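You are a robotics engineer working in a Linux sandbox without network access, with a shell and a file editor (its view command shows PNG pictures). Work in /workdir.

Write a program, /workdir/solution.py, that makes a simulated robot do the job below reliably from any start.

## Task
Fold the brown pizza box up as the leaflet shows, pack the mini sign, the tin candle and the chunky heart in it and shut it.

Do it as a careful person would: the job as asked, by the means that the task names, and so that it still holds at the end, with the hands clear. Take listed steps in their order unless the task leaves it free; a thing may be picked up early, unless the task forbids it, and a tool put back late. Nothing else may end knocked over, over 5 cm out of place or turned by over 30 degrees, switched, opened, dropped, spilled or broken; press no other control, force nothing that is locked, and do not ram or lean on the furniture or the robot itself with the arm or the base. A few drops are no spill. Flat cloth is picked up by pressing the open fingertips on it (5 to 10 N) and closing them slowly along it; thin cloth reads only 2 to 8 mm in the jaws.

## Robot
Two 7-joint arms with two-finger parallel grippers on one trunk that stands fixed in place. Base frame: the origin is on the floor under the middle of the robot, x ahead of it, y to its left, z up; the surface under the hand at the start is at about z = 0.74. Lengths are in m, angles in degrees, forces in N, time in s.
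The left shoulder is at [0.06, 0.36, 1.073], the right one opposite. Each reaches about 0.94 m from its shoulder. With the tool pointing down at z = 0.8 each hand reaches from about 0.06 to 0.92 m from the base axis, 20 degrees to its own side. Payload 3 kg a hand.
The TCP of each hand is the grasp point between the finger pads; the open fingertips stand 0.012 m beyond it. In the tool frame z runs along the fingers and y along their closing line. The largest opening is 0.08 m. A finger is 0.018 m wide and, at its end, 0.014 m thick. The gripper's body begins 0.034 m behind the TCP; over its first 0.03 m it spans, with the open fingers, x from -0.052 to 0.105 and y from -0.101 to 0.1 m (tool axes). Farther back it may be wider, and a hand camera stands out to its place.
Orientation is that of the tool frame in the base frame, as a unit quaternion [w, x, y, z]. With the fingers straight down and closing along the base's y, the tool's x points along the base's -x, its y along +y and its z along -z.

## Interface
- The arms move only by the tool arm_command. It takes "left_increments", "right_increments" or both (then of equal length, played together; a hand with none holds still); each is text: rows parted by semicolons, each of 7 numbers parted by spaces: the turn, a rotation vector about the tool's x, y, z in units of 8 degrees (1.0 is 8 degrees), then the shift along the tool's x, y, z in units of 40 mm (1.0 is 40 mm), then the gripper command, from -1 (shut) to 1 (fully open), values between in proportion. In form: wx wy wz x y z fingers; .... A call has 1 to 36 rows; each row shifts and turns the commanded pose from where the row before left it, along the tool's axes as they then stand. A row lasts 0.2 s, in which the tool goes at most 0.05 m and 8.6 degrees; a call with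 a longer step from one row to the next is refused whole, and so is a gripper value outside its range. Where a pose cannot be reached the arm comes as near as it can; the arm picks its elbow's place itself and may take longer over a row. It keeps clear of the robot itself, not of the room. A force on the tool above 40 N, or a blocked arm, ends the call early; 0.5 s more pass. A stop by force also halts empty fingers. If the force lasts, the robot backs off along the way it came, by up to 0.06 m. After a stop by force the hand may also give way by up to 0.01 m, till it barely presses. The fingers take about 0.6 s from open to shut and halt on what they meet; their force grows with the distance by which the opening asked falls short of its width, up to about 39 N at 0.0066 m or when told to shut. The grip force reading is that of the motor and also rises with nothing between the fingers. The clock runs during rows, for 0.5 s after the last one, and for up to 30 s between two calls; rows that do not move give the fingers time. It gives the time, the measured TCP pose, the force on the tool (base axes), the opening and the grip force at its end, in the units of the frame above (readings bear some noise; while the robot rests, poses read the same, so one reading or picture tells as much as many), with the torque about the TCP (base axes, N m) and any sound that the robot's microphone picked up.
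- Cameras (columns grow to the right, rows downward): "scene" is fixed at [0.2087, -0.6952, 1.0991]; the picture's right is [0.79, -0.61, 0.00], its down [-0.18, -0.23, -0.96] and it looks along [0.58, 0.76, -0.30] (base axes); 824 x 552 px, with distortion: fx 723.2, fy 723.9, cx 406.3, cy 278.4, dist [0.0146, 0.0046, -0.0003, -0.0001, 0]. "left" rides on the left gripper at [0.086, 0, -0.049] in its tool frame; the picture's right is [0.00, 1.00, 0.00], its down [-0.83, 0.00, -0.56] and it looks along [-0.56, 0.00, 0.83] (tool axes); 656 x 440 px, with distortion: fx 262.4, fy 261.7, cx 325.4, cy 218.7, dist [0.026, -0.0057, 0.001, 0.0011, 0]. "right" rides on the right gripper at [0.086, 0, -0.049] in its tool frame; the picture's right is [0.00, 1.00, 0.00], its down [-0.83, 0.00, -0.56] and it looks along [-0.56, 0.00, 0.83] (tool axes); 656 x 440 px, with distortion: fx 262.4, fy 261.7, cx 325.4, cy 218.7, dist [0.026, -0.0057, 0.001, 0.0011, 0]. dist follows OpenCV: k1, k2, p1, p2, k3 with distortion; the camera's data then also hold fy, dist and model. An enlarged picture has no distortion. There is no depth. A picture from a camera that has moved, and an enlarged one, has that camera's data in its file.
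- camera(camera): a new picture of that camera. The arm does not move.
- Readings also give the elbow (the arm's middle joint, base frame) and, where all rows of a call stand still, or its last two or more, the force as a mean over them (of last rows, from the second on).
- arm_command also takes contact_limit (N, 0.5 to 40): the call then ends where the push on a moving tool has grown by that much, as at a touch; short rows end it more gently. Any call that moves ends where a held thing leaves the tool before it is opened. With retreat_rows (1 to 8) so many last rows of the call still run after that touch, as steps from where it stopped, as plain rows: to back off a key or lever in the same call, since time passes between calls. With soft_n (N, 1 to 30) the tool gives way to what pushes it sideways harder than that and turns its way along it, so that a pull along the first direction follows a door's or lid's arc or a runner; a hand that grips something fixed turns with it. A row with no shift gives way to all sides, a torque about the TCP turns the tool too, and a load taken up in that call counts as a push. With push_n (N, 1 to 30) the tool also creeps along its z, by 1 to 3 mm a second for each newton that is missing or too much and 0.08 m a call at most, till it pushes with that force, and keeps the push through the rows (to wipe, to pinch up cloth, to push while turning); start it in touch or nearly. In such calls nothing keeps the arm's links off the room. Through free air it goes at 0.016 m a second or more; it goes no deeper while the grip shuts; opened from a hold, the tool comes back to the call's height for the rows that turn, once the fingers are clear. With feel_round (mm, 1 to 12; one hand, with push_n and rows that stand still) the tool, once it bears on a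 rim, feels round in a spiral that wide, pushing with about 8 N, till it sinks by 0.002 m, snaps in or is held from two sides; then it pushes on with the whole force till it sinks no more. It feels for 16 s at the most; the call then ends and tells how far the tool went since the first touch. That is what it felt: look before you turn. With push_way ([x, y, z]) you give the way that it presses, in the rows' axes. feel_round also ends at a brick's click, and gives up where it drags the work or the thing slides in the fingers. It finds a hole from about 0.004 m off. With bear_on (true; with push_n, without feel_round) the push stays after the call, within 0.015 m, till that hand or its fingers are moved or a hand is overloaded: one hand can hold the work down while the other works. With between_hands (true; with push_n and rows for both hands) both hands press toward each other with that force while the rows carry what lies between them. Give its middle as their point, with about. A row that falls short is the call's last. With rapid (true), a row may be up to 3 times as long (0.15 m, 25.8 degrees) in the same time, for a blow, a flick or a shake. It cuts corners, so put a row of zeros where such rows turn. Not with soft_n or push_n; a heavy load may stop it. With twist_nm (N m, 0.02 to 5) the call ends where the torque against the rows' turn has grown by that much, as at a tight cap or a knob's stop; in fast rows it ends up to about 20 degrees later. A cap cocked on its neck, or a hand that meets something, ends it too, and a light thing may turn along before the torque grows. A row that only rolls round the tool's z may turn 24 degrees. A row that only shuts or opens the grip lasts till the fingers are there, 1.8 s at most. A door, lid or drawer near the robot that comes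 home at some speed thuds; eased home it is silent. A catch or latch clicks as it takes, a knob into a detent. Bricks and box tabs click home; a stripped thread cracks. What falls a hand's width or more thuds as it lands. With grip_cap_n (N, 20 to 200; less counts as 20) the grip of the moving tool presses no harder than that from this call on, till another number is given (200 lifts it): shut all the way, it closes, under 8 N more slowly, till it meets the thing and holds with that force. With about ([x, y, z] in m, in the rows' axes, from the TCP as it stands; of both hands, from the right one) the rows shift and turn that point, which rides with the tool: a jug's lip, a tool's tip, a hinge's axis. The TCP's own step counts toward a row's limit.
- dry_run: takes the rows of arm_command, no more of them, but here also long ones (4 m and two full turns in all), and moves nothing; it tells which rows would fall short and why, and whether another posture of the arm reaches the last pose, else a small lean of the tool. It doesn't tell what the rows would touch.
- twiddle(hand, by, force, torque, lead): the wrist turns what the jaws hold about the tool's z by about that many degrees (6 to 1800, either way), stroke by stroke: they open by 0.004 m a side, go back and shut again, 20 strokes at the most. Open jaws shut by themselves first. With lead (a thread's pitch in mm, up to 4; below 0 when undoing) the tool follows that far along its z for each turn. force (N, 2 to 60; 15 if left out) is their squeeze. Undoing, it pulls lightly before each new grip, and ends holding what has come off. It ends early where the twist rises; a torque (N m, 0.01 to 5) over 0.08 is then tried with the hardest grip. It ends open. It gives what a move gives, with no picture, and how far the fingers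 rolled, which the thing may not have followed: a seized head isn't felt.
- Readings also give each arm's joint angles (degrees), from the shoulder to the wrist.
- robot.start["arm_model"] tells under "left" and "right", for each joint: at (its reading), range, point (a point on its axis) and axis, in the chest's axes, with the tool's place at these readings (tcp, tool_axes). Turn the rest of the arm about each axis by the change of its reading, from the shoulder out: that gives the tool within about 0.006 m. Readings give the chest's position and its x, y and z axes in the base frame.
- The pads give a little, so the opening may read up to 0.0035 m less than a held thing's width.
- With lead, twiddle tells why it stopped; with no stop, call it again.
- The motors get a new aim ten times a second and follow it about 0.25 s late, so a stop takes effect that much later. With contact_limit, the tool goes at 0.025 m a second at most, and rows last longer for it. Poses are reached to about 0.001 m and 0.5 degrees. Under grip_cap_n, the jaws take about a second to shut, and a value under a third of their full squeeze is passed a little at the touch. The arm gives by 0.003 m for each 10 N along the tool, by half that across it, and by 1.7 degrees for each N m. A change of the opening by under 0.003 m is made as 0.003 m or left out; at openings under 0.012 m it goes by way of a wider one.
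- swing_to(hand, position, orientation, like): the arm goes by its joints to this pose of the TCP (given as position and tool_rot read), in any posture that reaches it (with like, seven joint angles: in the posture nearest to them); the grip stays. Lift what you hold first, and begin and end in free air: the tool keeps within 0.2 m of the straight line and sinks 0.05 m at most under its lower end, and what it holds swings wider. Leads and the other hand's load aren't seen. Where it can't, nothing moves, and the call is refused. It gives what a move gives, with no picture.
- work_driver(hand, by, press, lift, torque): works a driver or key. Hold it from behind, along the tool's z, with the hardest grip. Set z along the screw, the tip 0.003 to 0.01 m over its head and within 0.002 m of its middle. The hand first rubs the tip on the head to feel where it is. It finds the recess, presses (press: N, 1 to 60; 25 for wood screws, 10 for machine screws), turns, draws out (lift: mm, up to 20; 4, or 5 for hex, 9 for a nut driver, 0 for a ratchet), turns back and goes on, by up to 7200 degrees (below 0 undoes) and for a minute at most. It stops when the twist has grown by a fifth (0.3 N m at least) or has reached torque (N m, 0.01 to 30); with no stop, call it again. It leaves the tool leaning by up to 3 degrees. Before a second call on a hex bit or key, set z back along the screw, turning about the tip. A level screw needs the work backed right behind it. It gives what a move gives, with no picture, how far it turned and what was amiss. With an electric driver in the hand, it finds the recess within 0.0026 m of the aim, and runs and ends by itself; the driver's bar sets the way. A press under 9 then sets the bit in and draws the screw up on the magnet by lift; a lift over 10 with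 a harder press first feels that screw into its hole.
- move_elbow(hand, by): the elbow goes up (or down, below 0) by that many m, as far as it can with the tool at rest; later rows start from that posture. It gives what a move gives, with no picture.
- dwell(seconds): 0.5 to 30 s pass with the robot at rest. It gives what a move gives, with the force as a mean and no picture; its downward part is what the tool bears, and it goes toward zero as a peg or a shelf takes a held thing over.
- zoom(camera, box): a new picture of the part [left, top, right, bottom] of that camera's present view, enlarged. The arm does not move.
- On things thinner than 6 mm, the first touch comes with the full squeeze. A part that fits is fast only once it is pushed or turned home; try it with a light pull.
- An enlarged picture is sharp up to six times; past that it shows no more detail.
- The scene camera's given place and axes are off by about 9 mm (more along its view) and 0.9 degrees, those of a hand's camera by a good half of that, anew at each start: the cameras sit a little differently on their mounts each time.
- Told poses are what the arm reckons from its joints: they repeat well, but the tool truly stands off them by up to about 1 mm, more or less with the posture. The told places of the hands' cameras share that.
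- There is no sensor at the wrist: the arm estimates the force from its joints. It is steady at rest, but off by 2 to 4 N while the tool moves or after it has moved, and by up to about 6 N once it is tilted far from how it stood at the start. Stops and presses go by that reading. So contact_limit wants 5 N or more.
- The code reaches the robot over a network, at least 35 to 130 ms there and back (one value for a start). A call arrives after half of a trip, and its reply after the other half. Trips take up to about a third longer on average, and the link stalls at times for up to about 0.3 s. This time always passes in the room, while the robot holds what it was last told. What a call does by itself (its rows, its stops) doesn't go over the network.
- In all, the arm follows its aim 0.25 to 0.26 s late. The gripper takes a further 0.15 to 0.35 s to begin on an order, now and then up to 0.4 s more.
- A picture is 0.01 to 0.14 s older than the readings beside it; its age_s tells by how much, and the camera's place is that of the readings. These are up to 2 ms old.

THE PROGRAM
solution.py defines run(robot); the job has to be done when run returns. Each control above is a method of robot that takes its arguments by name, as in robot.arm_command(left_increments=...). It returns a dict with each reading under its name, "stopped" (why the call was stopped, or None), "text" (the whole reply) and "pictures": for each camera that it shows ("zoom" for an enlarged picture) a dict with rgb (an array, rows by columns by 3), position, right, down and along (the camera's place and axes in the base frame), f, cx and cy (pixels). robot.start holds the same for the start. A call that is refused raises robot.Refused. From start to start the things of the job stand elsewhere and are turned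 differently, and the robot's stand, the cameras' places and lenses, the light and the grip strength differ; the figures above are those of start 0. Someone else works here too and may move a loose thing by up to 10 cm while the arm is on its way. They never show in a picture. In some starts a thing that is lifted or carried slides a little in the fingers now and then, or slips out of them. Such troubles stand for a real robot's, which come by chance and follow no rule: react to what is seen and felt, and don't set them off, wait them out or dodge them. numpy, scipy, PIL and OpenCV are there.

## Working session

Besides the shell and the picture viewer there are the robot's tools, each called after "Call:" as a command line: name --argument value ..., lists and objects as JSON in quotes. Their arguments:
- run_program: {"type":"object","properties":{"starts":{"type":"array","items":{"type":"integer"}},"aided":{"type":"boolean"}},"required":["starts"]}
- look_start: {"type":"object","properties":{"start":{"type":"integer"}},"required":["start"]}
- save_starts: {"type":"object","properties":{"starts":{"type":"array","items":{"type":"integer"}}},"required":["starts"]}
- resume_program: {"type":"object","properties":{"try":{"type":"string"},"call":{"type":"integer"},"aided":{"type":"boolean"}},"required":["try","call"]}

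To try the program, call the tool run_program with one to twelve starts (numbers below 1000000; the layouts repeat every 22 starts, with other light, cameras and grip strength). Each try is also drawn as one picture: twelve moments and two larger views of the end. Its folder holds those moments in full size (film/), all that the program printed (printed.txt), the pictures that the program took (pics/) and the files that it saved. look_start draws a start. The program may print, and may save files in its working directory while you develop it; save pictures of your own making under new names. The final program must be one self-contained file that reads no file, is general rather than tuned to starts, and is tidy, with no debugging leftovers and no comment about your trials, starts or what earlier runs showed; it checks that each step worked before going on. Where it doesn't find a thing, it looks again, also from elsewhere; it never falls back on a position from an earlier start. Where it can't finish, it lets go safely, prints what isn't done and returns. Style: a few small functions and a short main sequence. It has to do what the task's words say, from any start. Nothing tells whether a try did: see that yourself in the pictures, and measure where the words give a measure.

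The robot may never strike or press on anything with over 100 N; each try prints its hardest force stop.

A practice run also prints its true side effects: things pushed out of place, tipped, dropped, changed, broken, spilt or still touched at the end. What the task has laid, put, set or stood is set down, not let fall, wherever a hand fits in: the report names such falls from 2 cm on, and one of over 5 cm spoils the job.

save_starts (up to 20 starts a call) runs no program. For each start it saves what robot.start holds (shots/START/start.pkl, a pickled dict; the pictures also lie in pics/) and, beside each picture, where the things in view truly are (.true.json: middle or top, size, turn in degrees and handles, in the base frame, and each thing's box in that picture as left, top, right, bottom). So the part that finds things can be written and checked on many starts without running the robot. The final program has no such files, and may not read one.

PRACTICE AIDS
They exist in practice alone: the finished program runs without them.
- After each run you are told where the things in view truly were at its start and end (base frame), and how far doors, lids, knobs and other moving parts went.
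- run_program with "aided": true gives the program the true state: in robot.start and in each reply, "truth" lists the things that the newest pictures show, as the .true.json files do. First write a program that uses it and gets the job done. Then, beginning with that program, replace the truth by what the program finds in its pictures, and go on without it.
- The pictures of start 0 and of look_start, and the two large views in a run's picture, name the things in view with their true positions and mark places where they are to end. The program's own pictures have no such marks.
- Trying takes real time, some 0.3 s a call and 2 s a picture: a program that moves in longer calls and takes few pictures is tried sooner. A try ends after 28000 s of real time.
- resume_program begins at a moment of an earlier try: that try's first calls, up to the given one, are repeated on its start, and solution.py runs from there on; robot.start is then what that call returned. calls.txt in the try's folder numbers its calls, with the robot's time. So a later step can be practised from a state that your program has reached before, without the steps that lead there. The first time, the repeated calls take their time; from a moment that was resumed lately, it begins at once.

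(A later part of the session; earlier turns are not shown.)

```bash
cd /workdir; wc -l dev/*.py | head -50; cat dev/a_base.py
```

```text
   289 dev/a_base.py
   281 dev/b_vis.py
     6 dev/c1.py
     7 dev/c2.py
    26 dev/c3.py
    14 dev/c4.py
    28 dev/c5.py
    19 dev/c6.py
    22 dev/c7.py
    17 dev/c8.py
   318 dev/c_job.py
   328 dev/d_steps.py
    22 dev/dbg.py
   113 dev/e_main.py
     6 dev/ed.py
     9 dev/el.py
    13 dev/g2.py
    31 dev/gaps.py
    80 dev/kin.py
    14 dev/layouts.py
   106 dev/lib0.py
    97 dev/lib1.py
   191 dev/lib2.py
    27 dev/mock.py
    18 dev/mont.py
    25 dev/o1.py
    20 dev/off.py
    22 dev/off2.py
    50 dev/opt.py
    10 dev/ortho.py
    19 dev/s2.py
     7 dev/s3.py
    31 dev/scan.py
    23 dev/sm.py
   319 dev/steps.py
   319 dev/steps_080.py
    47 dev/sw.py
    20 dev/t1.py
    12 dev/t10.py
    26 dev/t2.py
    22 dev/t3.py
    22 dev/t4.py
    12 dev/t5.py
    21 dev/t6.py
    16 dev/t7.py
    21 dev/t8.py
    10 dev/t9.py
    19 dev/top.py
    16 dev/tr.py
   222 dev/vis.py
"""Fold the pizza box, pack the sign, the candle and the heart in it, and shut it.

Lengths are in mm and angles in degrees. The box's frame lies on the table under the middle of its
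base, with x toward the far side wall and y toward the front wall.
"""
import re
from collections import defaultdict
from contextlib import suppress

import cv2
import numpy as np
from numpy.linalg import norm
from scipy.optimize import least_squares
from scipy.spatial import cKDTree
from scipy.spatial.transform import Rotation

TOP = 740.0
STILL = (None, None, None)


class Stopped(Exception):
    """A move did not go as planned; the step may be tried again."""


class Unfinished(Exception):
    """The job cannot be carried on."""


# ------------------------------------------------------------------ geometry

def vec(*a):
    return np.array(a, float)


def sin(a):
    return np.sin(np.radians(a))


def cos(a):
    return np.cos(np.radians(a))


def turn(x, y, z):
    return Rotation.from_rotvec(np.radians([x, y, z])).as_matrix()


def attitude(heading, lean_x=0, lean_y=0):
    """The tool pointing down, its camera toward `heading`, its wrist leaning toward +x and +y."""
    return turn(-lean_y, lean_x, 0) @ turn(0, 0, heading) @ turn(180, 0, 0)


class Frame:
    """A level frame on the table."""

    def __init__(self, x, y, yaw):
        self.o, self.yaw, self.R = vec(x, y, TOP), yaw, turn(0, 0, yaw)

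    def at(self, x, y, z=0):
        return self.o + self.R @ vec(x, y, z)

    def local(self, p):
        return (p - self.o) @ self.R

    def sub(self, x, y, yaw):
        return Frame(*self.at(x, y)[:2], self.yaw + yaw)

    def toward(self, other, share):
        return Frame(*(self.o + share * (other.o - self.o))[:2], self.yaw + share * (other.yaw - self.yaw))

    def tool(self, x, y, z, heading, lean=(0, 0), width=80, point=(0, 0, 12)):
        """The hand's pose (position, attitude, opening) that puts `point` of the tool at x, y, z."""
        R = self.R @ attitude(heading, *lean)
        return self.at(x, y, z) - R @ vec(*point), R, width


ROOM = Frame(0, 0, 0)


def rect(x0, x1, y0, y1):
    return [(x0, y0), (x1, y0), (x1, y1), (x0, y1)]


def mirrored(*half):
    return [*half, *[(-x, y) for x, y in half[::-1]]]


def side_panels(name, s):
    def flip(*outline):
        return [(x * s, y) for x, y in outline]
    side = name + ' side'
    return {side: ('base', (86.6 * s, 0), (s, 0), flip(*rect(86.6, 134.6, -88.2, 88.2))),
            name + ' front ear': (side, (0, 88.2), (0, 1), flip((90, 88.2), (133, 88.2), (133, 127.5), (122.5, 147), (90, 147))),
            name + ' back ear': (side, (0, -88.2), (0, -1), flip((90, -88.2), (133, -88.2), (133, -123), (122.5, -143), (90, -143))),
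            name + ' wing': ('lid', (82 * s, 0), (s, 0), flip((82, -305), (122.3, -290), (122.3, -192), (112.5, -173), (99, -157), (82, -145)))}


# The blank's panels: the parent, a point of the crease, the way outward from it, and the outline when flat.
PANELS = {'base': (None, None, None, rect(-86.6, 86.6, -91.5, 91.5)),
          'front wall': ('base', (0, 91.5), (0, 1), rect(-85, 85, 91.5, 139.7)),
          'wall top': ('front wall', (0, 139.7), (0, 1), rect(-83.5, 83.5, 139.7, 146.4)),
          'inner wall': ('wall top', (0, 146.4), (0, 1), mirrored((83.5, 146.4), (81.5, 191.5), (65, 191.5), (63, 194.5), (33, 194.5), (31, 191.5))),
          'back wall': ('base', (0, -91.5), (0, -1), rect(-85, 85, -139.7, -91.5)),
          'lid': ('back wall', (0, -139.7), (0, -1), rect(-82, 82, -312.5, -139.7)),
          'flap': ('lid', (0, -312.5), (0, -1), mirrored((76, -312.5), (65.5, -351.7))),
          **side_panels('far', 1), **side_panels('near', -1)}


def folded(name, angles):
    """The turn and shift that take a panel from the flat blank to its place at these crease angles."""
    parent, point, out, _ = PANELS[name]
    if parent is None:
        return np.eye(3), np.zeros(3)
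    R, o = turn(*(angles.get(name, 0) * vec(out[1], -out[0], 0))), vec(*point, 1.5)
    Rp, tp = folded(parent, angles)
    return Rp @ R, Rp @ (o - R @ o) + tp


def carried(name, angles, x, y):
    """Where a point of a panel's outer face comes to be."""
    R, t = folded(name, angles)
    return R @ vec(x, y, 0) + t


class Box(Frame):
    """Where the box is, and how far its creases are bent."""

    def __init__(self, x, y, yaw, angles=()):
        super().__init__(x, y, yaw)
        self.angles = dict(angles)

    def moved(self, frame):
        return Box(*frame.o[:2], frame.yaw, self.angles)

    def bent(self, angles):
        return Box(*self.o[:2], self.yaw, {**self.angles, **angles})

    def panel(self, name, points):
        R, t = folded(name, self.angles)
        return (points @ R.T + t) @ self.R.T + self.o

    def outlines(self):
        return [self.panel(name, np.c_[outline, np.zeros(len(outline))]) for name, (*_, outline) in PANELS.items()]

    def faces(self):
        """Each panel's outline as it is seen from above: on its inner face when flat, on its outer face when upright."""
        for name, (*_, outline) in PANELS.items():
            yield name, np.c_[outline, np.full(len(outline), np.clip(4 * folded(name, self.angles)[0][2, 2], 0, 3))]


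def along_outline(outline, step):
    """Points all round a polygon, and the side that each lies on."""
    sides = np.roll(outline, -1, 0) - outline
    counts = np.maximum(norm(sides, axis=1) // step, 1).astype(int)
    points = [corner + side * (np.arange(n)[:, None] + 0.5) / n for corner, side, n in zip(outline, sides, counts)]
    return np.concatenate(points), np.repeat(sides, counts, 0)


# ------------------------------------------------------------------ moving

class Hand:
    """One arm. It keeps track of the commanded pose (p, R, w), which the rows are relative to."""

    def __init__(self, robot, name):
        self.robot, self.name, self.side = robot, name, 1 if name == 'left' else -1
        self.shoulder, self.mount = vec(60, 360 * self.side, 1073), np.zeros(7)
        self.reply, self.way_out, self.other, self.clicks = robot.start, np.zeros(3), None, 0
        self.w = self.width
        self.sync()

    def read(self, key):
        return np.array(self.reply[self.name + '_' + key])

    @property
    def width(self):
        return float(self.read('width')) * 1000

    def pose(self):
        return self.read('position') * 1000, Rotation.from_quat(self.read('tool_rot')[[1, 2, 3, 0]]).as_matrix()

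    def point(self, x=0, y=0, z=12):
        p, R = self.pose()
        return p + R @ vec(x, y, z)

    def sync(self):
        (self.p, self.R), self.crept = self.pose(), False

    def angles(self, R):
        """The heading, as the wrist's range has it, and the lean of an attitude."""
        up = -R[:, 2]
        lean = np.degrees(up[:2] / np.sinc(np.arccos(np.clip(up[2], -1, 1)) / np.pi))
        x = turn(lean[1], -lean[0], 0) @ R[:, 0]
        low = -70 * self.side
        return vec((np.degrees(np.arctan2(x[1], x[0])) - low) % 360 + low, *lean)

    def path(self, way, step=40, swing=7.5):
        """One pose for each row on the way through the given ones, in which None keeps a part as it is."""
        poses = [(self.p, self.R, self.w)]
        for goal in way:
            p, R, w = (old if new is None else new for old, new in zip(poses[-1], goal))
            p0, a0, a = poses[-1][0], self.angles(poses[-1][1]), self.angles(R)
            n = max(1, int(np.ceil(max(norm(p - p0) / step, norm(a - a0) / swing) - 1e-6)))
            poses += [(p0 + t * (p - p0), attitude(*(a0 + t * (a - a0))), w) for t in np.arange(1, n + 1) / n]
        return poses[1:]

    def rows(self, poses):
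        rows = []
        for p, R, w in poses:
            spin = np.degrees(Rotation.from_matrix(self.R.T @ R).as_rotvec())
            rows.append(' '.join('%.5f' % v for v in (*spin / 8, *(p - self.p) @ self.R / 40, np.clip(w / 40 - 1, -1, 1))))
            self.p, self.R, self.w = p, R, w
        return ';'.join(rows)

    def go(self, *way, step=40, swing=7.5, push=None, **options):
        if push is not None:
            options.update(push_n=float(norm(push)), push_way=list(push @ self.R / norm(push)))
        return play({self: self.path(way, step, swing)}, **options)

    def can(self, *way):
        """Whether the arm could go through these poses."""
        state = self.p, self.R, self.w
        rows = self.rows(self.path(way, 150, 30))
        self.p, self.R, self.w = state
        try:
            return self.name + ' hand would fall short' not in self.robot.dry_run(**{self.name + '_increments': rows})
        except self.robot.Refused:
            return False

    def take_posture(self, joints):
        """Keep the tool where it is, and bring the first six joints as near to these angles as that allows."""
        with suppress(self.robot.Refused):
            self.reply = self.other.reply = self.robot.swing_to(hand=self.name, position=list(self.read('position')), orientation=list(self.read('tool_rot')),
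                                                                like=[*joints, self.read('joint angles')[6]])
            self.sync()

    def shift(self, d, w=None, **options):
        return self.go((self.p + d, None, w), **options)

    def jaws(self, w):
        self.go((None, None, w), *[STILL] * 4)

    def press(self, force, **options):
        self.go(*[STILL] * 4, push=vec(0, 0, -force), **options)

    def touch(self, depth=9):
        """Sink slowly until the fingers meet something."""
        if not self.shift(vec(0, 0, -depth), step=0.5, contact_limit=6):
            raise Stopped('nothing was felt under the %s hand' % self.name)

    def above(self, height):
        """The pose at least this high over the present one, and nearer the shoulder if the arm is stretched."""
        out = (self.p - self.shoulder)[:2]
        return vec(*self.shoulder[:2] + out * min(1, 740 / norm(out)), max(self.p[2], TOP + height)), None, None

    def enter(self, pose, height=70, aside=60):
        """Come to the pose from above and from the hand's own side."""
        p, R, w = pose
        z = max(p[2] + 15, TOP + height)
        self.go((vec(*self.p[:2], max(self.p[2], z)), None, None), (vec(p[0], p[1] + aside * self.side, z), R, w), (vec(*p[:2], z), R, w), pose)

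    def leave(self, d, w=None):
        """Go clear of what the hand bears on."""
        self.go((self.p + d, None, w), STILL, step=25)
        self.sync()


def play(paths, **options):
    """Send hands along their paths, together. True if a touch that was asked for ended the move."""
    count, first = max(map(len, paths.values())), next(iter(paths))
    for i in range(0, count, 36):
        rows = {hand.name + '_increments': hand.rows((path + path[-1:] * count)[i:min(i + 36, count)]) for hand, path in paths.items()}
        first.reply = first.other.reply = reply = first.robot.arm_command(**rows, **options)
        first.clicks += sum(line.count('click') for line in reply['text'].splitlines() if 'heard' in line)
        trouble = reply['stopped']
        for hand in paths:
            hand.crept = hand.crept or 'push_n' in options
            if not hand.crept and norm(hand.pose()[0] - hand.p) > 6 + norm(hand.read('wrist_force')):
                trouble = trouble or 'the %s hand fell short' % hand.name
        if trouble:
            for hand in (first, first.other):
                if hand in paths or not hand.crept:
                    hand.sync()
            # Card that only leaned on open fingers counts as held, too; that it has left them does no harm.
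            if any('(%s hand): the held thing' % hand.name in trouble and hand.w > 0 for hand in (first, first.other)):
                row = i + int(re.search(r'row (\d+)', trouble)[1])
                return play({hand: hand.path(path[min(row, len(path)) - 1:]) for hand, path in paths.items()}, **options)
            if reply['stopped'] and 'contact_limit' in options:
                return True
            raise Stopped(trouble)
    return False
```

```bash
cd /workdir; cat dev/c_job.py
```

```text
# ------------------------------------------------------------------ keeping track

# Where the left and the right hand look from: x, y, height of the fingertips, heading.
OVER_TABLE = (((520, 200, 280, 180), (520, -240, 280, 180)), ((690, 340, 280, 90), (690, -390, 280, 270)))
OVER_BLANK = (((10, 150, 230, 90), (10, -300, 230, 270)),)
OVER_TRAY = (((0, 90, 240, 90), (-150, -160, 250, 180)),)
OVER_STATION = (((-70, 20, 240, 180), (170, -30, 240, 360)),)
# With the elbows out, the wrists keep clear of each other when the hands work side by side.
ELBOWS_UP, ELBOWS_OUT = (-14, 12, 11, 113, -2, 55), (-70, 38, 78, 112, -42, 66)


class Job:
    """The hands, and what is known of the table and the things on it."""

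    def __init__(self, robot):
        self.robot = robot
        self.hands = self.left, self.right = Hand(robot, 'left'), Hand(robot, 'right')
        self.left.other, self.right.other = self.right, self.left
        self.items, self.packed, self.locked = things_to_pack(), [], {}
        self.box = self.table = self.leaflet = self.station = None
        self.stances = OVER_BLANK

    def view(self, hand):
        view = View(self.robot.camera(camera=hand.name)['pictures'][hand.name], hand.mount)
        if self.leaflet is not None:
            view.hide(self.leaflet)
        return view

    def views(self, frame, stances, aside=0):
        """Pictures from these stances; with `aside`, from so much higher and farther out."""
        views = []
        for pair in stances:
            ways = {}
            for hand, (x, y, z, heading) in zip(self.hands, pair):
                ways[hand] = hand.path([hand.above(z + aside), frame.tool(x, y + aside * hand.side, z + aside, heading)])
            with suppress(Stopped):
                play(ways)
            views += [self.view(hand) for hand in self.hands]
        return views

    def survey(self):
        """Find the blank, the table, the leaflet and the items, and learn how the cameras sit."""
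        for aside in (0, 40, -40, 80):
            for hand in self.hands:
                hand.mount[:] = 0
            views = self.views(ROOM, OVER_TABLE, aside)
            self.box = fit_box(views, find_box(views, {}), mounts=[hand.mount for hand in self.hands])
            with suppress(Stopped):
                if self.box:
                    self.table = Table(views, self.box)
                    self.leaflet = find_leaflet(views, self.box, self.table)
                    break
        else:
            raise Unfinished('the blank, the table and the leaflet were not all found')
        for view in views:
            view.hide(self.leaflet)
        for item in self.items:
            self.search(item, views)

    def search(self, item, views=()):
        """Find the item in these views, or else in new ones."""
        for aside in (0, -70, 60, -120, None):
            if views and any(item.find(some, self.table) for some in (views, *zip(views))):
                return
            if aside is not None:
                views = self.views(ROOM, OVER_TABLE, aside if self.stances is OVER_BLANK else abs(aside))
        raise Unfinished('the %s was not found' % item.name)

    def look(self, expected):
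        """See where the box is now and how it is bent, given the creases that should have changed. Check on the items."""
        for aside in (0, 70, 130):
            views = self.views(self.box, self.stances, aside)
            seen = self.measure(views, self.box, expected) or self.measure(views, find_box(views, self.box.bent(expected).angles), expected)
            if seen:
                self.box = seen
                for item in self.items:
                    if item not in self.packed and item.gone(views):
                        self.search(item, views)
                return
        raise Unfinished('the box was not recognised')

    def measure(self, views, place, expected):
        """The box as these views show it. The creases are judged a second time once its place is known well."""
        for _ in range(2):
            box = place and guess_angles(views, self.box.moved(place), self.table, expected)
            place = box and fit_box(views, box, [crease for crease in box.angles if crease not in self.locked])
        return place

    def let_go(self):
        """Open what is gripped and take both hands off the work, the one that pushed first."""
        for hand in sorted(self.hands, key=lambda hand: -norm(hand.way_out)):
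            with suppress(Stopped):
                if hand.w < 45 and hand.width > 1:
                    hand.jaws(80 if hand.w else min(80, hand.width + 25))
                if hand.way_out.any():
                    hand.leave(hand.way_out)
            with suppress(Stopped):
                hand.leave(vec(0, 0, max(0, TOP + 130 - hand.p[2])))
            hand.way_out = np.zeros(3)

    def stand_back(self, posture):
        """Wait high up, each hand on its own side."""
        play({hand: hand.path([hand.above(260), ROOM.tool(660, 30 + 400 * hand.side, 260, 180 - 90 * hand.side)]) for hand in self.hands})
        for hand in self.hands:
            if abs(hand.read('joint angles')[:3] - posture[:3]).max() > 20:
                hand.take_posture(posture)


# ------------------------------------------------------------------ carrying

# Where the card and the hands come near the table during the folding, in the box's frame.
WORKROOM = [rect(-150, 150, -305, 190), rect(0, 185, 35, 115), rect(0, 172, -300, -240), rect(-95, 95, 0, 205),
            rect(-25, 25, 0, 285), rect(-150, 135, -392, 0), rect(-30, 70, -425, 0)]
# The same while the blank is squared up.
PUSHROOM = [rect(-108, 108, 160, 190), rect(-148, 148, -256, -226)]


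class Grip:
    """How a hand holds an item: its heading in the item's frame, and its lean about and across the closing line."""

    def __init__(self, hand, item, heading, pitch=0, roll=0):
        self.hand, self.item, self.heading, self.pitch, self.roll = hand, item, heading, pitch, roll
        self.opening = item.width + 22

    def pose(self, frame, z=0, width=None):
        height = max(9, self.item.height - 19) + 0.3 * abs(self.roll)
        return frame.sub(0, 0, self.heading).tool(0, 0, z + height, 0, (-self.pitch, self.roll), self.opening if width is None else width)

    def holds(self):
        return self.hand.w == 0 and abs(self.hand.width - self.item.width) < 8

    def clearance(self, frame, obstacles):
        """How far the hand stays off the obstacles; below zero if it is out of reach or would meet the table."""
        p, R, w = self.pose(frame)
        to_shoulder = (self.hand.shoulder - p) @ R + (0, 0, 210)
        if np.hypot(norm(to_shoulder[:2]) - 88, to_shoulder[2]) > 708:
            return -1
        parts = [((-9, 9), (s * w / 2, s * (w / 2 + 15)), (-8, 12)) for s in (1, -1)]
        parts += [((-30, 30), (-100, 100), (-90, -34)), ((-52, 105), (-30, 30), (-100, -50)), ((-50, 50), (-50, 50), (-280, -100))]
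        points = np.concatenate([grid(*[np.linspace(a, b, 2 + int(abs(b - a) / 18)) for a, b in part]).reshape(-1, 3) for part in parts]) @ R.T + p
        return obstacles.query(points)[0].min() if points[:, 2].min() > TOP + 2 else -1


def obstacles_to(job, item):
    card = np.concatenate([along_outline(outline, 8)[0] for outline in job.box.outlines()])
    others = [other.points(other.frame) for other in job.items if other is not item]
    return cKDTree(np.concatenate([job.leaflet, card[card[:, 2] > TOP + 8], *others]))


def way_to(job, hand, pose, z):
    """The way, at the height z, to above a pose, by a lane that is clear of both the leaflet and the lid."""
    (x, y, _), R, w = pose
    lane = job.table.near + 115
    return [(vec(*hand.p[:2], z), None, None), (vec(lane, hand.p[1], z), None, None), (vec(lane, y, z), R, w), (vec(x, y, z), R, w)]


def choose_grip(job, item):
    """The plainest grip that is within reach and clear of other things."""
    obstacles, options = obstacles_to(job, item), []
    for hand in job.hands:
        for heading in range(0, 360, 15 if item.period == 1 else 180):
            for pitch, roll in grid((0, -8, 8, 16, 24, 32, 40, 46), (0, 5, -5, 10, -10)).reshape(-1, 2):
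                grip = Grip(hand, item, heading, pitch, roll)
                room = grip.clearance(item.frame, obstacles)
                twist = abs(hand.angles(grip.pose(item.frame)[1])[0] - 180 + 60 * hand.side)
                if room > 0 and twist < 170:
                    options.append((3 * abs(pitch) + 6 * abs(roll) + 500 / min(room, 30) + twist / 20 + abs(item.frame.o[1] - hand.shoulder[1]) / 5, grip))
    for _, grip in sorted(options, key=lambda option: option[0])[:40]:
        pose = grip.pose(item.frame)
        if grip.hand.can(*way_to(job, grip.hand, pose, TOP + 260)[:3], (pose[0] - 100 * pose[1][:, 2], None, None), pose):
            return grip
    raise Unfinished('the %s is out of reach' % item.name)


def sight(job, grip, frame):
    """Look at the item from just behind the grip; True if it is seen."""
    p, R, _ = grip.pose(frame)
    grip.hand.go((p - 100 * R[:, 2], R, 80))
    grip.item.frame = frame
    return grip.item.sight(job.view(grip.hand))


def pick(job, item):
    """Take hold of the item, which may not be where it was seen last. Gives the grip."""
    for _ in range(5):
        job.stand_back(ELBOWS_UP)
        grip, known = choose_grip(job, item), item.frame
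        hand = grip.hand
        hand.go(*way_to(job, hand, grip.pose(known), TOP + 260)[:3])
        if not sight(job, grip, known):
            job.search(item)
            continue
        turned = (item.frame.yaw - known.yaw + item.period / 2) % item.period - item.period / 2
        item.frame = Frame(*item.frame.o[:2], known.yaw + turned)
        if norm(item.frame.o - known.o) < 15 and abs(turned) < 12:
            p, R, w = grip.pose(item.frame)
            hand.go((p - 40 * R[:, 2], R, w))
            if not hand.go((p, R, w), step=5, contact_limit=10):
                hand.jaws(0)
                if abs(hand.width - item.width) < 2.5:
                    return grip
                hand.jaws(80)
            hand.go((p - 100 * R[:, 2], R, 80))
    raise Unfinished('the %s could not be gripped' % item.name)


def lower(job, grip, frame, level):
    """Carry the item over what stands in its way and lower it until it touches. Gives how much too high that is."""
    hand, grip.roll = grip.hand, 0
    p, R, w = grip.pose(frame, level, 0)
    clear = 62 if job.box.angles else 42
    hand.go(*way_to(job, hand, (p, R, w), p[2] - level + clear), step=25, swing=6)
    if not grip.holds():
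        raise Stopped('the %s has slipped' % grip.item.name)
    hand.go((p + vec(0, 0, 5), R, w), step=5, contact_limit=8) or hand.touch(12)
    return hand.pose()[0][2] - p[2]


def release(job, grip, frame, gap):
    hand = grip.hand
    hand.shift(vec(0, 0, 0.5))
    hand.jaws(hand.width + gap)
    hand.shift(-70 * hand.R[:, 2], step=20)
    sight(job, grip, frame) or job.search(grip.item)


def route(job):
    """The places on the box's way to its station. The open blank is dragged there as it lies, and then squared up."""
    stop = job.station.sub(0, -137, job.box.yaw - job.station.yaw).sub(0, 137, 0)
    direct = job.locked or (abs(stop.o - job.box.o)[:2] < (25, 12)).all()
    return [job.box, job.station] if direct else [job.box, stop, job.station]


def workroom(job):
    """The map of where no item may stand: round the folding station, and on the box's way there."""
    places = route(job)
    legs = [[start.toward(end, share) for share in np.linspace(0, 1, 15)] for start, end in zip(places, places[1:])]
    polygons = [outline for leg in legs for frame in leg for outline in job.box.moved(frame).outlines()]
    for frames, shapes in (([job.station], WORKROOM), (legs[-1], PUSHROOM)):
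        polygons += [np.array([frame.at(*corner) for corner in shape]) for frame in frames for shape in shapes]
    return covered(polygons, 6)


def within(area, points):
    return area[tuple(np.clip(cells(points).round().astype(int), 0, np.subtract(area.shape, 1)).T)].any()


def parking_place(job, grip):
    """The nearest place out of the way at which the item can be set down, and later taken with an upright hand."""
    item, hand, obstacles = grip.item, grip.hand, obstacles_to(job, grip.item)
    taken = cv2.dilate(workroom(job).astype(np.uint8), np.ones((5, 5))) > 0
    places = grid(XS[::3], YS[::3])
    places = places[job.table.holds(places, 30) & ~taken[::3, ::3] & (norm(places - hand.shoulder[:2], axis=-1) < 792)]
    options = [(norm(place - item.frame.o[:2]) + abs(by) / 2, *place, item.frame.yaw + by) for place in places for by in range(-180, 180, 30)]
    for least in (25, 12, 5):
        for _, *pose in sorted(options):
            frame = Frame(*pose)
            points = item.points(frame)
            if within(taken, points) or not job.table.holds(points, -3).all() or obstacles.query(points)[0].min() < least + 10:
                continue
            grips = Grip(hand, item, grip.heading, grip.pitch), Grip(hand, item, grip.heading)
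            if all(g.clearance(frame, obstacles) > least for g in grips) and hand.can(*way_to(job, hand, grips[0].pose(frame), TOP + 70), grips[0].pose(frame)):
                return frame
    return item.frame


def park(job, grip):
    frame = parking_place(job, grip)
    lower(job, grip, frame, 0)
    release(job, grip, frame, 20)


def carry(job, item, put):
    """Pick the item and put it somewhere. If that goes wrong, set it aside or let go of it low, and find it again."""
    with suppress(Stopped):
        grip = pick(job, item)
        with suppress(Stopped):
            return put(job, grip)
        if grip.holds():
            with suppress(Stopped):
                return park(job, grip)
            grip.hand.touch(90)
    job.let_go()
    job.search(item)


def make_room(job):
    """Move the items that are in the way of the folding."""
    for _ in range(8):
        area = workroom(job)
        blocking = [item for item in job.items if within(area, item.points(item.frame))]
        if not blocking:
            return
        carry(job, min(blocking, key=lambda item: item.frame.o[0]), park)
    raise Unfinished('there is no room to fold the box')


def put_in_box(job, grip):
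    """Set the item on its spot in the box. One that is held askew, or meets something, is set aside for a new grip."""
    item, (x, y, heading) = grip.item, grip.item.spot
    if grip.pitch:
        return park(job, grip)
    frame = job.box.sub(x, y, heading - grip.heading)
    if lower(job, grip, frame, 3) > 9:
        return park(job, grip)
    release(job, grip, frame, 7)


def pack(job, item):
    for _ in range(6):
        carry(job, item, put_in_box)
        job.look({})
        x, y, _ = job.box.local(item.points(item.frame)).T
        if abs(x).max() < 80 and -88 < y.min() and y.max() < 78:
            return job.packed.append(item)
    raise Unfinished('the %s is not in the box' % item.name)
```

```bash
cd /workdir; cat dev/d_steps.py
```

```text
# ------------------------------------------------------------------ folding

FRONT = {'front wall': 89.3, 'wall top': 90, 'inner wall': 89.3}
TRAY = {**FRONT, 'far side': 89, 'near side': 89, 'far front ear': 90, 'near front ear': 90}


def hold(hand, box, x, y, heading, lean=0, width=80, z=3):
    """Press the fingertips on the card and keep pressing, so that the box stays put."""
    hand.enter(box.tool(x, y, z + 3 + 9 * sin(lean), heading, lean * vec(cos(heading), sin(heading)), width))
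    hand.touch()
    out = (hand.p - hand.shoulder) * (1, 1, 0)
    hand.go((hand.p - 2.4 * out / norm(out), None, None), STILL, STILL, STILL, push=vec(0, 0, -28), bear_on=True)


class Pad:
    """A hand that works a panel with the pad of its outer finger. The crease's frame has x pointing outward."""

    def __init__(self, hand, crease, v, heading, slant):
        self.hand, self.crease, self.v, self.slant = hand, crease, v, slant
        self.A = attitude(heading, slant * cos(heading), slant * sin(heading))
        hand.way_out = crease.R @ vec(25, 0, 0)

    def tip(self, width):
        return vec(9 * np.sign(self.slant), np.sign(self.A[0, 1]) * width / 2, 12)

    def stance(self, angle, under):
        """The lean and the opening that keep the rest of the hand clear at this angle of the panel."""
        return np.interp(angle, (40, 135), (20 if under else 3, 22)), np.interp(angle, (45, 100), (80, 45))

    def pose(self, u, z, angle=0, under=False):
        lean, width = self.stance(angle, under)
        R = self.crease.R @ turn(0, lean, 0) @ self.A
        return self.crease.at(u, self.v, z) - R @ self.tip(width), R, width

    def where(self):
        return self.crease.local(self.hand.point(*self.tip(self.hand.width)))


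class Flank(Pad):
    """The same with the flank of the shut fingers."""

    def __init__(self, hand, crease, v):
        super().__init__(hand, crease, v, 0, 0)

    def tip(self, width):
        return vec(-9, 0, 12)

    def stance(self, angle, under):
        return np.interp(angle, (8, 55), (0, 20)), 0


def bite(pad, length, force):
    """Set the fingertip on the table beside the panel's edge and push against the edge. Gives the table's level."""
    pad.hand.go(pad.pose(length + 4, 5))
    pad.hand.touch()
    level = pad.where()[2]
    pad.hand.shift(pad.crease.R @ vec(-9, 0, 0), step=0.6, contact_limit=7)
    pad.hand.go(*[STILL] * 6, push=pad.crease.R @ vec(-force, 0, -4))
    return level


def lift_edge(pad, length):
    """Raise a flat panel's edge by friction, so that it stays a little up and a fingertip gets under it."""
    hand, R = pad.hand, pad.crease.R
    hand.enter(pad.pose(length + 4, 5))
    for force in (15, 17, 19, 21):
        level = bite(pad, length, force)
        (u, _, z), start = pad.where(), hand.p
        first, last = np.degrees(np.arcsin(np.clip([(z - level) / length, 21 / length], 0, 1)))
        arc = [length * vec(cos(a) - cos(first), 0, sin(a) - sin(first)) for a in np.linspace(first, last, 9)[1:]]
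        hand.go(*[(start + R @ d, None, None) for d in arc], push=R @ vec(-force, 0, 0))
        slipped = u + arc[-1][0] - pad.where()[0]
        hand.leave(R @ vec(22 + max(slipped, 0), 0, 0))
        if slipped < 4:
            return
        hand.go(pad.pose(length + 4, 12))
    raise Stopped("the fingertip kept slipping off the panel's edge")


def bend(pad, length, now, top, overhangs=False):
    """Carry a panel from the angle `now` round to `top`, and ease it back to where it comes to rest."""
    hand, under, offset = pad.hand, overhangs or now > 14, 0

    def at(angle):
        lean = pad.stance(angle, under)[0]
        lap = np.interp(angle, (35, 70), (12 if under else 4, 8))
        r, lower = (length, lap) if angle < 90 - lean else (length - lap, 0)
        u = r * cos(angle) + 1.5 * sin(angle) - lower * sin(lean) - np.interp(angle, (35, 90), (3, 0) if under else (0, -5))
        z = r * sin(angle) + 1.5 - 1.5 * cos(angle) - lower * cos(lean)
        p, R, w = pad.pose(u, z if overhangs or not under else max(z, 3), angle, under)
        return p + offset, R, w

    if under:
        hand.enter(pad.pose(length + 8, -12 if overhangs else 5, 0, under))
        hand.go(at(0 if overhangs else 10), step=8)
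    else:
        lift_edge(pad, length)
        bite(pad, length, 15)
        offset = hand.p - at(4)[0]
    hand.go(*[at(a) for a in np.r_[np.arange(8, 50, 5), np.linspace(53, top - 15, 12), np.linspace(top - 14, top, 12)]], STILL, STILL, STILL)
    hand.go(*[at(a) for a in np.linspace(top, 0.55 * top - 6, 7)])


# The sides are bent nearly flat, so that they spring back to upright.
def fold_far_side(left, right, box):
    hold(right, box, -30, -30, 235, 20)
    bend(Pad(left, box.sub(86.6, 0, 0), 48, 94, 12), 48, box.angles.get('far side', 0), 173)


def fold_near_side(left, right, box):
    hold(left, box, 20, 55, 90)
    bend(Pad(right, box.sub(-86.6, 0, 180), 68, 90, 15), 48, 0, 173, overhangs=True)


def sweep_ear(hand, box, ear, heading, lean, top):
    """Swing an ear inward with the shut fingers, which just touch its outer face all the way."""
    s, e = np.sign(PANELS[ear][3][0][0]), PANELS[ear][2][1]
    corners = grid((9, -9), (14, -14), (0, -25)).reshape(-1, 3) @ attitude(heading, *lean).T
    way = []
    for angle in (-60, -45, -30, -20, *np.linspace(-10, top, 17)):
        angles = {PANELS[ear][0]: 88, ear: angle}
        spot, outward = carried(ear, angles, 111 * s, e * np.interp(angle, (-60, -10), (116, 132.2))), -folded(ear, angles)[0][:, 2]
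        tip, level = vec(*spot[:2], 25), outward * (1, 1, 0)
        way.append(box.tool(*(tip - level * ((tip + corners - spot) @ outward).min() / (level @ outward)), heading, lean, 0))
    hand.enter(way[0], height=90, aside=0)
    hand.go(*way[1:], STILL, *way[-2:10:-2])
    hand.shift(vec(0, 0, 65))


def fold_front_ears(left, right, box):
    hold(right, box, 0, -175, 270)
    for ear in ('far front ear', 'near front ear'):
        sweep_ear(left, box, ear, 90, (0, 15), 150)


def strip_point(wall, kink, r=191.5):
    """A point of the inner wall's outer face, with the front wall raised by `wall` and its top bent by `kink`."""
    inner = min(14, kink / 2)
    return carried('inner wall', {'front wall': wall, 'wall top': kink - inner, 'inner wall': inner}, 0, r)


def crease_front(left, right, box):
    """Bend the front strip at its top. Each round leaves its end higher, so that the next has a safer hold."""
    hold(right, box, 0, -70, 270)
    pad = Pad(left, box.sub(0, 91.5, 90), -6, 90, -6)
    left.enter(pad.pose(104, 5))
    for rest, *stages in (((0, 0), (4, 8), (6, 17), (2, 8)), ((0, 2), (4, 10), (7, 22), (8, 32), (3, 18)),
                          ((1, 6), (4, 14), (8, 26), (13, 38), (19, 50), (25, 58), (14, 38))):
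        bite(pad, 100, 13)
        origin = left.p + left.R @ pad.tip(80) - box.R @ strip_point(*rest)
        leans = [box.R @ turn(-0.6 * wall, 0, 0) @ box.R.T @ left.R for wall, _ in stages]
        left.go(*[(origin + box.R @ strip_point(*stage) - R @ pad.tip(80), R, None) for stage, R in zip(stages, leans)], step=4)
        left.leave(left.way_out)


def roll_front(left, right, box):
    """Roll the front strip over the ears with one finger, while the other raises the front wall from behind."""
    def curl(wall, kink, width=0, lean=18):
        point = strip_point(wall, kink) - 13 * vec(0, sin(18), cos(18)) if wall + kink < 72 else strip_point(wall, kink, 178.5)
        return box.tool(0, *point[1:], 180, (0, lean), width, (0, -width / 2 - 14, 10))

    def astride(y, z, width, lean):
        return box.tool(0, y, z, 180, (0, lean), width, (0, width / 2, 12))

    hold(right, box, 0, -70, 270)
    left.enter(box.tool(0, 198, 13, 180, (0, 18), 0, (0, -14, 10)), height=110, aside=0)
    left.go(curl(6, 26), curl(18, 45), curl(30, 58, 14, 25), curl(45, 65, 44, 38), step=4, swing=4)
    raised, pressed = astride(95.5, 42, 40, 40), astride(94.5, 41, 40, 14)
    left.go(astride(134, 35, 44, 40), astride(126, 32, 44, 40), astride(112, 38, 42, 40), raised, step=4)
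    # The first press sets the sides upright, and easing off lets the ears slip back against the front wall.
    left.go(pressed, STILL, raised, STILL, pressed, swing=4)
    if left.go(astride(94, 35, 37, 14), astride(93, 27, 32, 15), astride(93, 16, 28, 18), step=2, contact_limit=18):
        raise Stopped('the ears are in the way of the inner wall')
    right.leave(vec(0, 0, 75))
    right.shift(vec(0, -150, 45))
    lock_front(left, box)


def lock_front(left, box):
    """Squeeze the inner wall against the front wall, and press its tabs into their slots with the palm."""
    def pinch(width, lean=0, z=11):
        return box.tool(0, 80, z + 10 * sin(lean), 180, (0, lean), width)

    left.go(pinch(28, -3, 15), pinch(28), swing=3)
    left.jaws(0)
    for tries_left in range(5, -1, -1):
        if left.width < 10.5:
            break
        if not tries_left:
            raise Stopped('the inner wall is stuck')
        # Rocking the hand lifts the tabs over the base.
        left.go(pinch(0, 8), STILL, STILL, pinch(0), STILL, STILL, swing=3)
    left.jaws(8)
    left.touch(8)
    left.press(15)
    # The jaws only just hold the wall, and each change of their opening lets it slip down between them.
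    clicks = left.clicks
    for width in (7, 8) * 4:
        if left.clicks < clicks + 2:
            left.go((None, None, width), *[STILL] * 5, push=vec(0, 0, -30))
    left.go((None, None, 12), *[STILL] * 5, push=vec(0, 0, -30))


def fold_back_ears(left, right, box):
    hold(left, box, 0, 85.5, 90, z=52)
    for ear, lean in (('far back ear', -10), ('near back ear', 6)):
        sweep_ear(right, box, ear, 270, (lean, -20), 176)


# The wings are bent no further than needed: it is their spring against the side walls that holds the lid shut.
def fold_far_wing(left, right, box):
    hold(left, box, -20, -203, 141, 22, 60)
    bend(Pad(right, box.sub(82, 0, 0), -271, 270, 18), 40.3, box.angles.get('far wing', 0), 104)


def fold_near_wing(left, right, box):
    hold(left, box, 18, -167, 88, 22, 65)
    bend(Pad(right, box.sub(-82, 0, 180), 270, 90, 10), 40.3, 0, 104, overhangs=True)


def fold_flap(left, right, box):
    hold(left, box, 0, -178, 98, 19)
    bend(Flank(right, box.sub(0, -312.5, -90), 25), 39.2, box.angles.get('flap', 0), 170)


def pinch_front(left, box):
    left.enter(box.tool(0, 88, 28, 180, width=36), 90, 0)
    left.jaws(0)
    if not 6 < left.width < 14:
        raise Stopped('the front wall is not between the fingers')


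def lid_point(wall, lid, r=312.5):
    return carried('lid', {'back wall': wall, 'lid': lid}, 0, -r)


def behind_lid(box, wall, lid, x, lap):
    """The flank of the shut fingers against the lid's outer face, `lap` short of its end."""
    p = lid_point(wall, lid, 313) - lap * vec(0, -sin(20), cos(20)) if wall + lid < 70 else lid_point(wall, lid, 313 - lap)
    return box.tool(x, *p[1:], 270, (0, -20), 0, (-9, 0, 12))


def lift_lid(left, right, box):
    """Lift the lid by its flap, which bends the back wall enough for a finger to get under the lid."""
    def at(angle, width=None):
        lean = angle * 0.47
        p = lid_point(angle, 0, 312.5 + min(4, angle / 2)) + 1.5 * vec(0, sin(angle), cos(angle)) + 11 * vec(0, sin(lean), cos(lean))
        return box.tool(0, *p[1:], 180, (0, lean), width)

    now = box.angles.get('back wall', 0)
    pinch_front(left, box)
    left.press(10, bear_on=True)
    right.enter(at(now, 30), 90, 0)
    right.jaws(0)
    if right.width < 1:
        raise Stopped('the flap is not between the fingers')
    right.go(*[at(a) for a in np.r_[np.arange(now + 4, 68, 4), 68, np.arange(62, 16, -4)]])
    right.jaws(30)


def raise_back(left, right, box):
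    """Push the lid over, so that the back wall stays raised."""
    def at(total):
        wall = min(total - 5, 85)
        return behind_lid(box, wall, total - wall, 0, np.interp(total, (20, 150), (26, 50)))

    left.enter(box.tool(0, 86.5, 60, 90, (0, 30), 0, (-9, 0, 12)), 90)
    left.touch(14)
    left.press(20, bear_on=True)
    now = box.angles['back wall'] + box.angles['lid']
    p, R, w = at(now)
    right.way_out = box.R @ vec(0, -40, 0)
    right.enter((p + right.way_out, R, w), 130)
    right.go(*[at(a) for a in np.r_[np.arange(now, 138, 3), 138, np.arange(132, 44, -6)]])


def slide_tray(left, right, box, goal):
    pinch_front(left, box)
    p, R = goal.at(*box.local(left.p)), goal.R @ box.R.T @ left.R
    left.shift(vec(0, 0, 1))
    left.go((p + vec(0, 0, 1), R, None), (p, R, None), STILL, step=8, swing=2)
    left.jaws(36)


# ------------------------------------------------------------------ shutting

def at_wing(box, hand, wall, lid, wing, out):
    """The hand's shut fingers at the outer face of the wing on its side, `out` away from it."""
    s = -hand.side
    name, heading, lean = ('far wing', 375, (36, -4)) if s > 0 else ('near wing', 165, (-36, -4))
    corner = min(grid((9, -9), (14, -14), [12]).reshape(-1, 3), key=lambda c: s * (attitude(heading, *lean) @ c)[0])
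    spot = carried(name, {'back wall': wall, 'lid': lid, name: wing}, 109 * s, -274.7)
    return box.tool(*(spot + vec(s * out, 0, 0)), heading, lean, 0, corner)


def tuck_wings(left, right, box):
    """Squeeze both wings in and carry the lid forward by them until they are inside the side walls."""
    wall, lid = box.angles['back wall'], box.angles['lid']
    for hand in (left, right):
        p, R, w = at_wing(box, hand, wall, lid, 40, 40)
        hand.way_out = box.R @ vec(-40 * hand.side, 0, 0)
        hand.go(hand.above(280), (p + vec(0, 0, 100), R, w), (p, R, w))
    stages = [(wall, lid, 40, out) for out in (25, 12, 4)] + [(wall, lid, a, -3 * (a - 40) / 55) for a in np.linspace(40, 95, 8)]
    for total in np.r_[np.arange(wall + lid, 110, -4), np.linspace(min(wall + lid, 110), 159, 25)[1:]]:
        raised = np.interp(total, (min(wall + lid, 139), 140), (wall, 88))
        stages.append((raised, total - raised, 95, -3))
    stages += [(88, 71, 95, out) for out in (3, 10, 30)]
    play({hand: [at_wing(box, hand, *stage) for stage in stages] for hand in (left, right)})


def press_lid(left, right, box):
    """Bring the lid down, with the flap pushed in behind the front wall."""
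    def on_lid(total):
        return behind_lid(box, 88, total - 88, 20, 50)

    def at_flap(y, z):
        return box.tool(-30, y, z, 90, (0, 32), 0, (-9, 0, 12))

    right.go(on_lid(135), on_lid(150))
    right.go(on_lid(164), STILL, step=5)
    left.go(at_flap(130, 150), at_flap(120, 67))
    left.go(at_flap(76, 67), STILL, step=6)
    right.go(on_lid(171), STILL, step=4)
    left.go(at_flap(100, 70), at_flap(130, 130), step=10)
    right.go(on_lid(176), on_lid(182), STILL, step=4)
    right.shift(vec(0, 0, 10), step=3)
```

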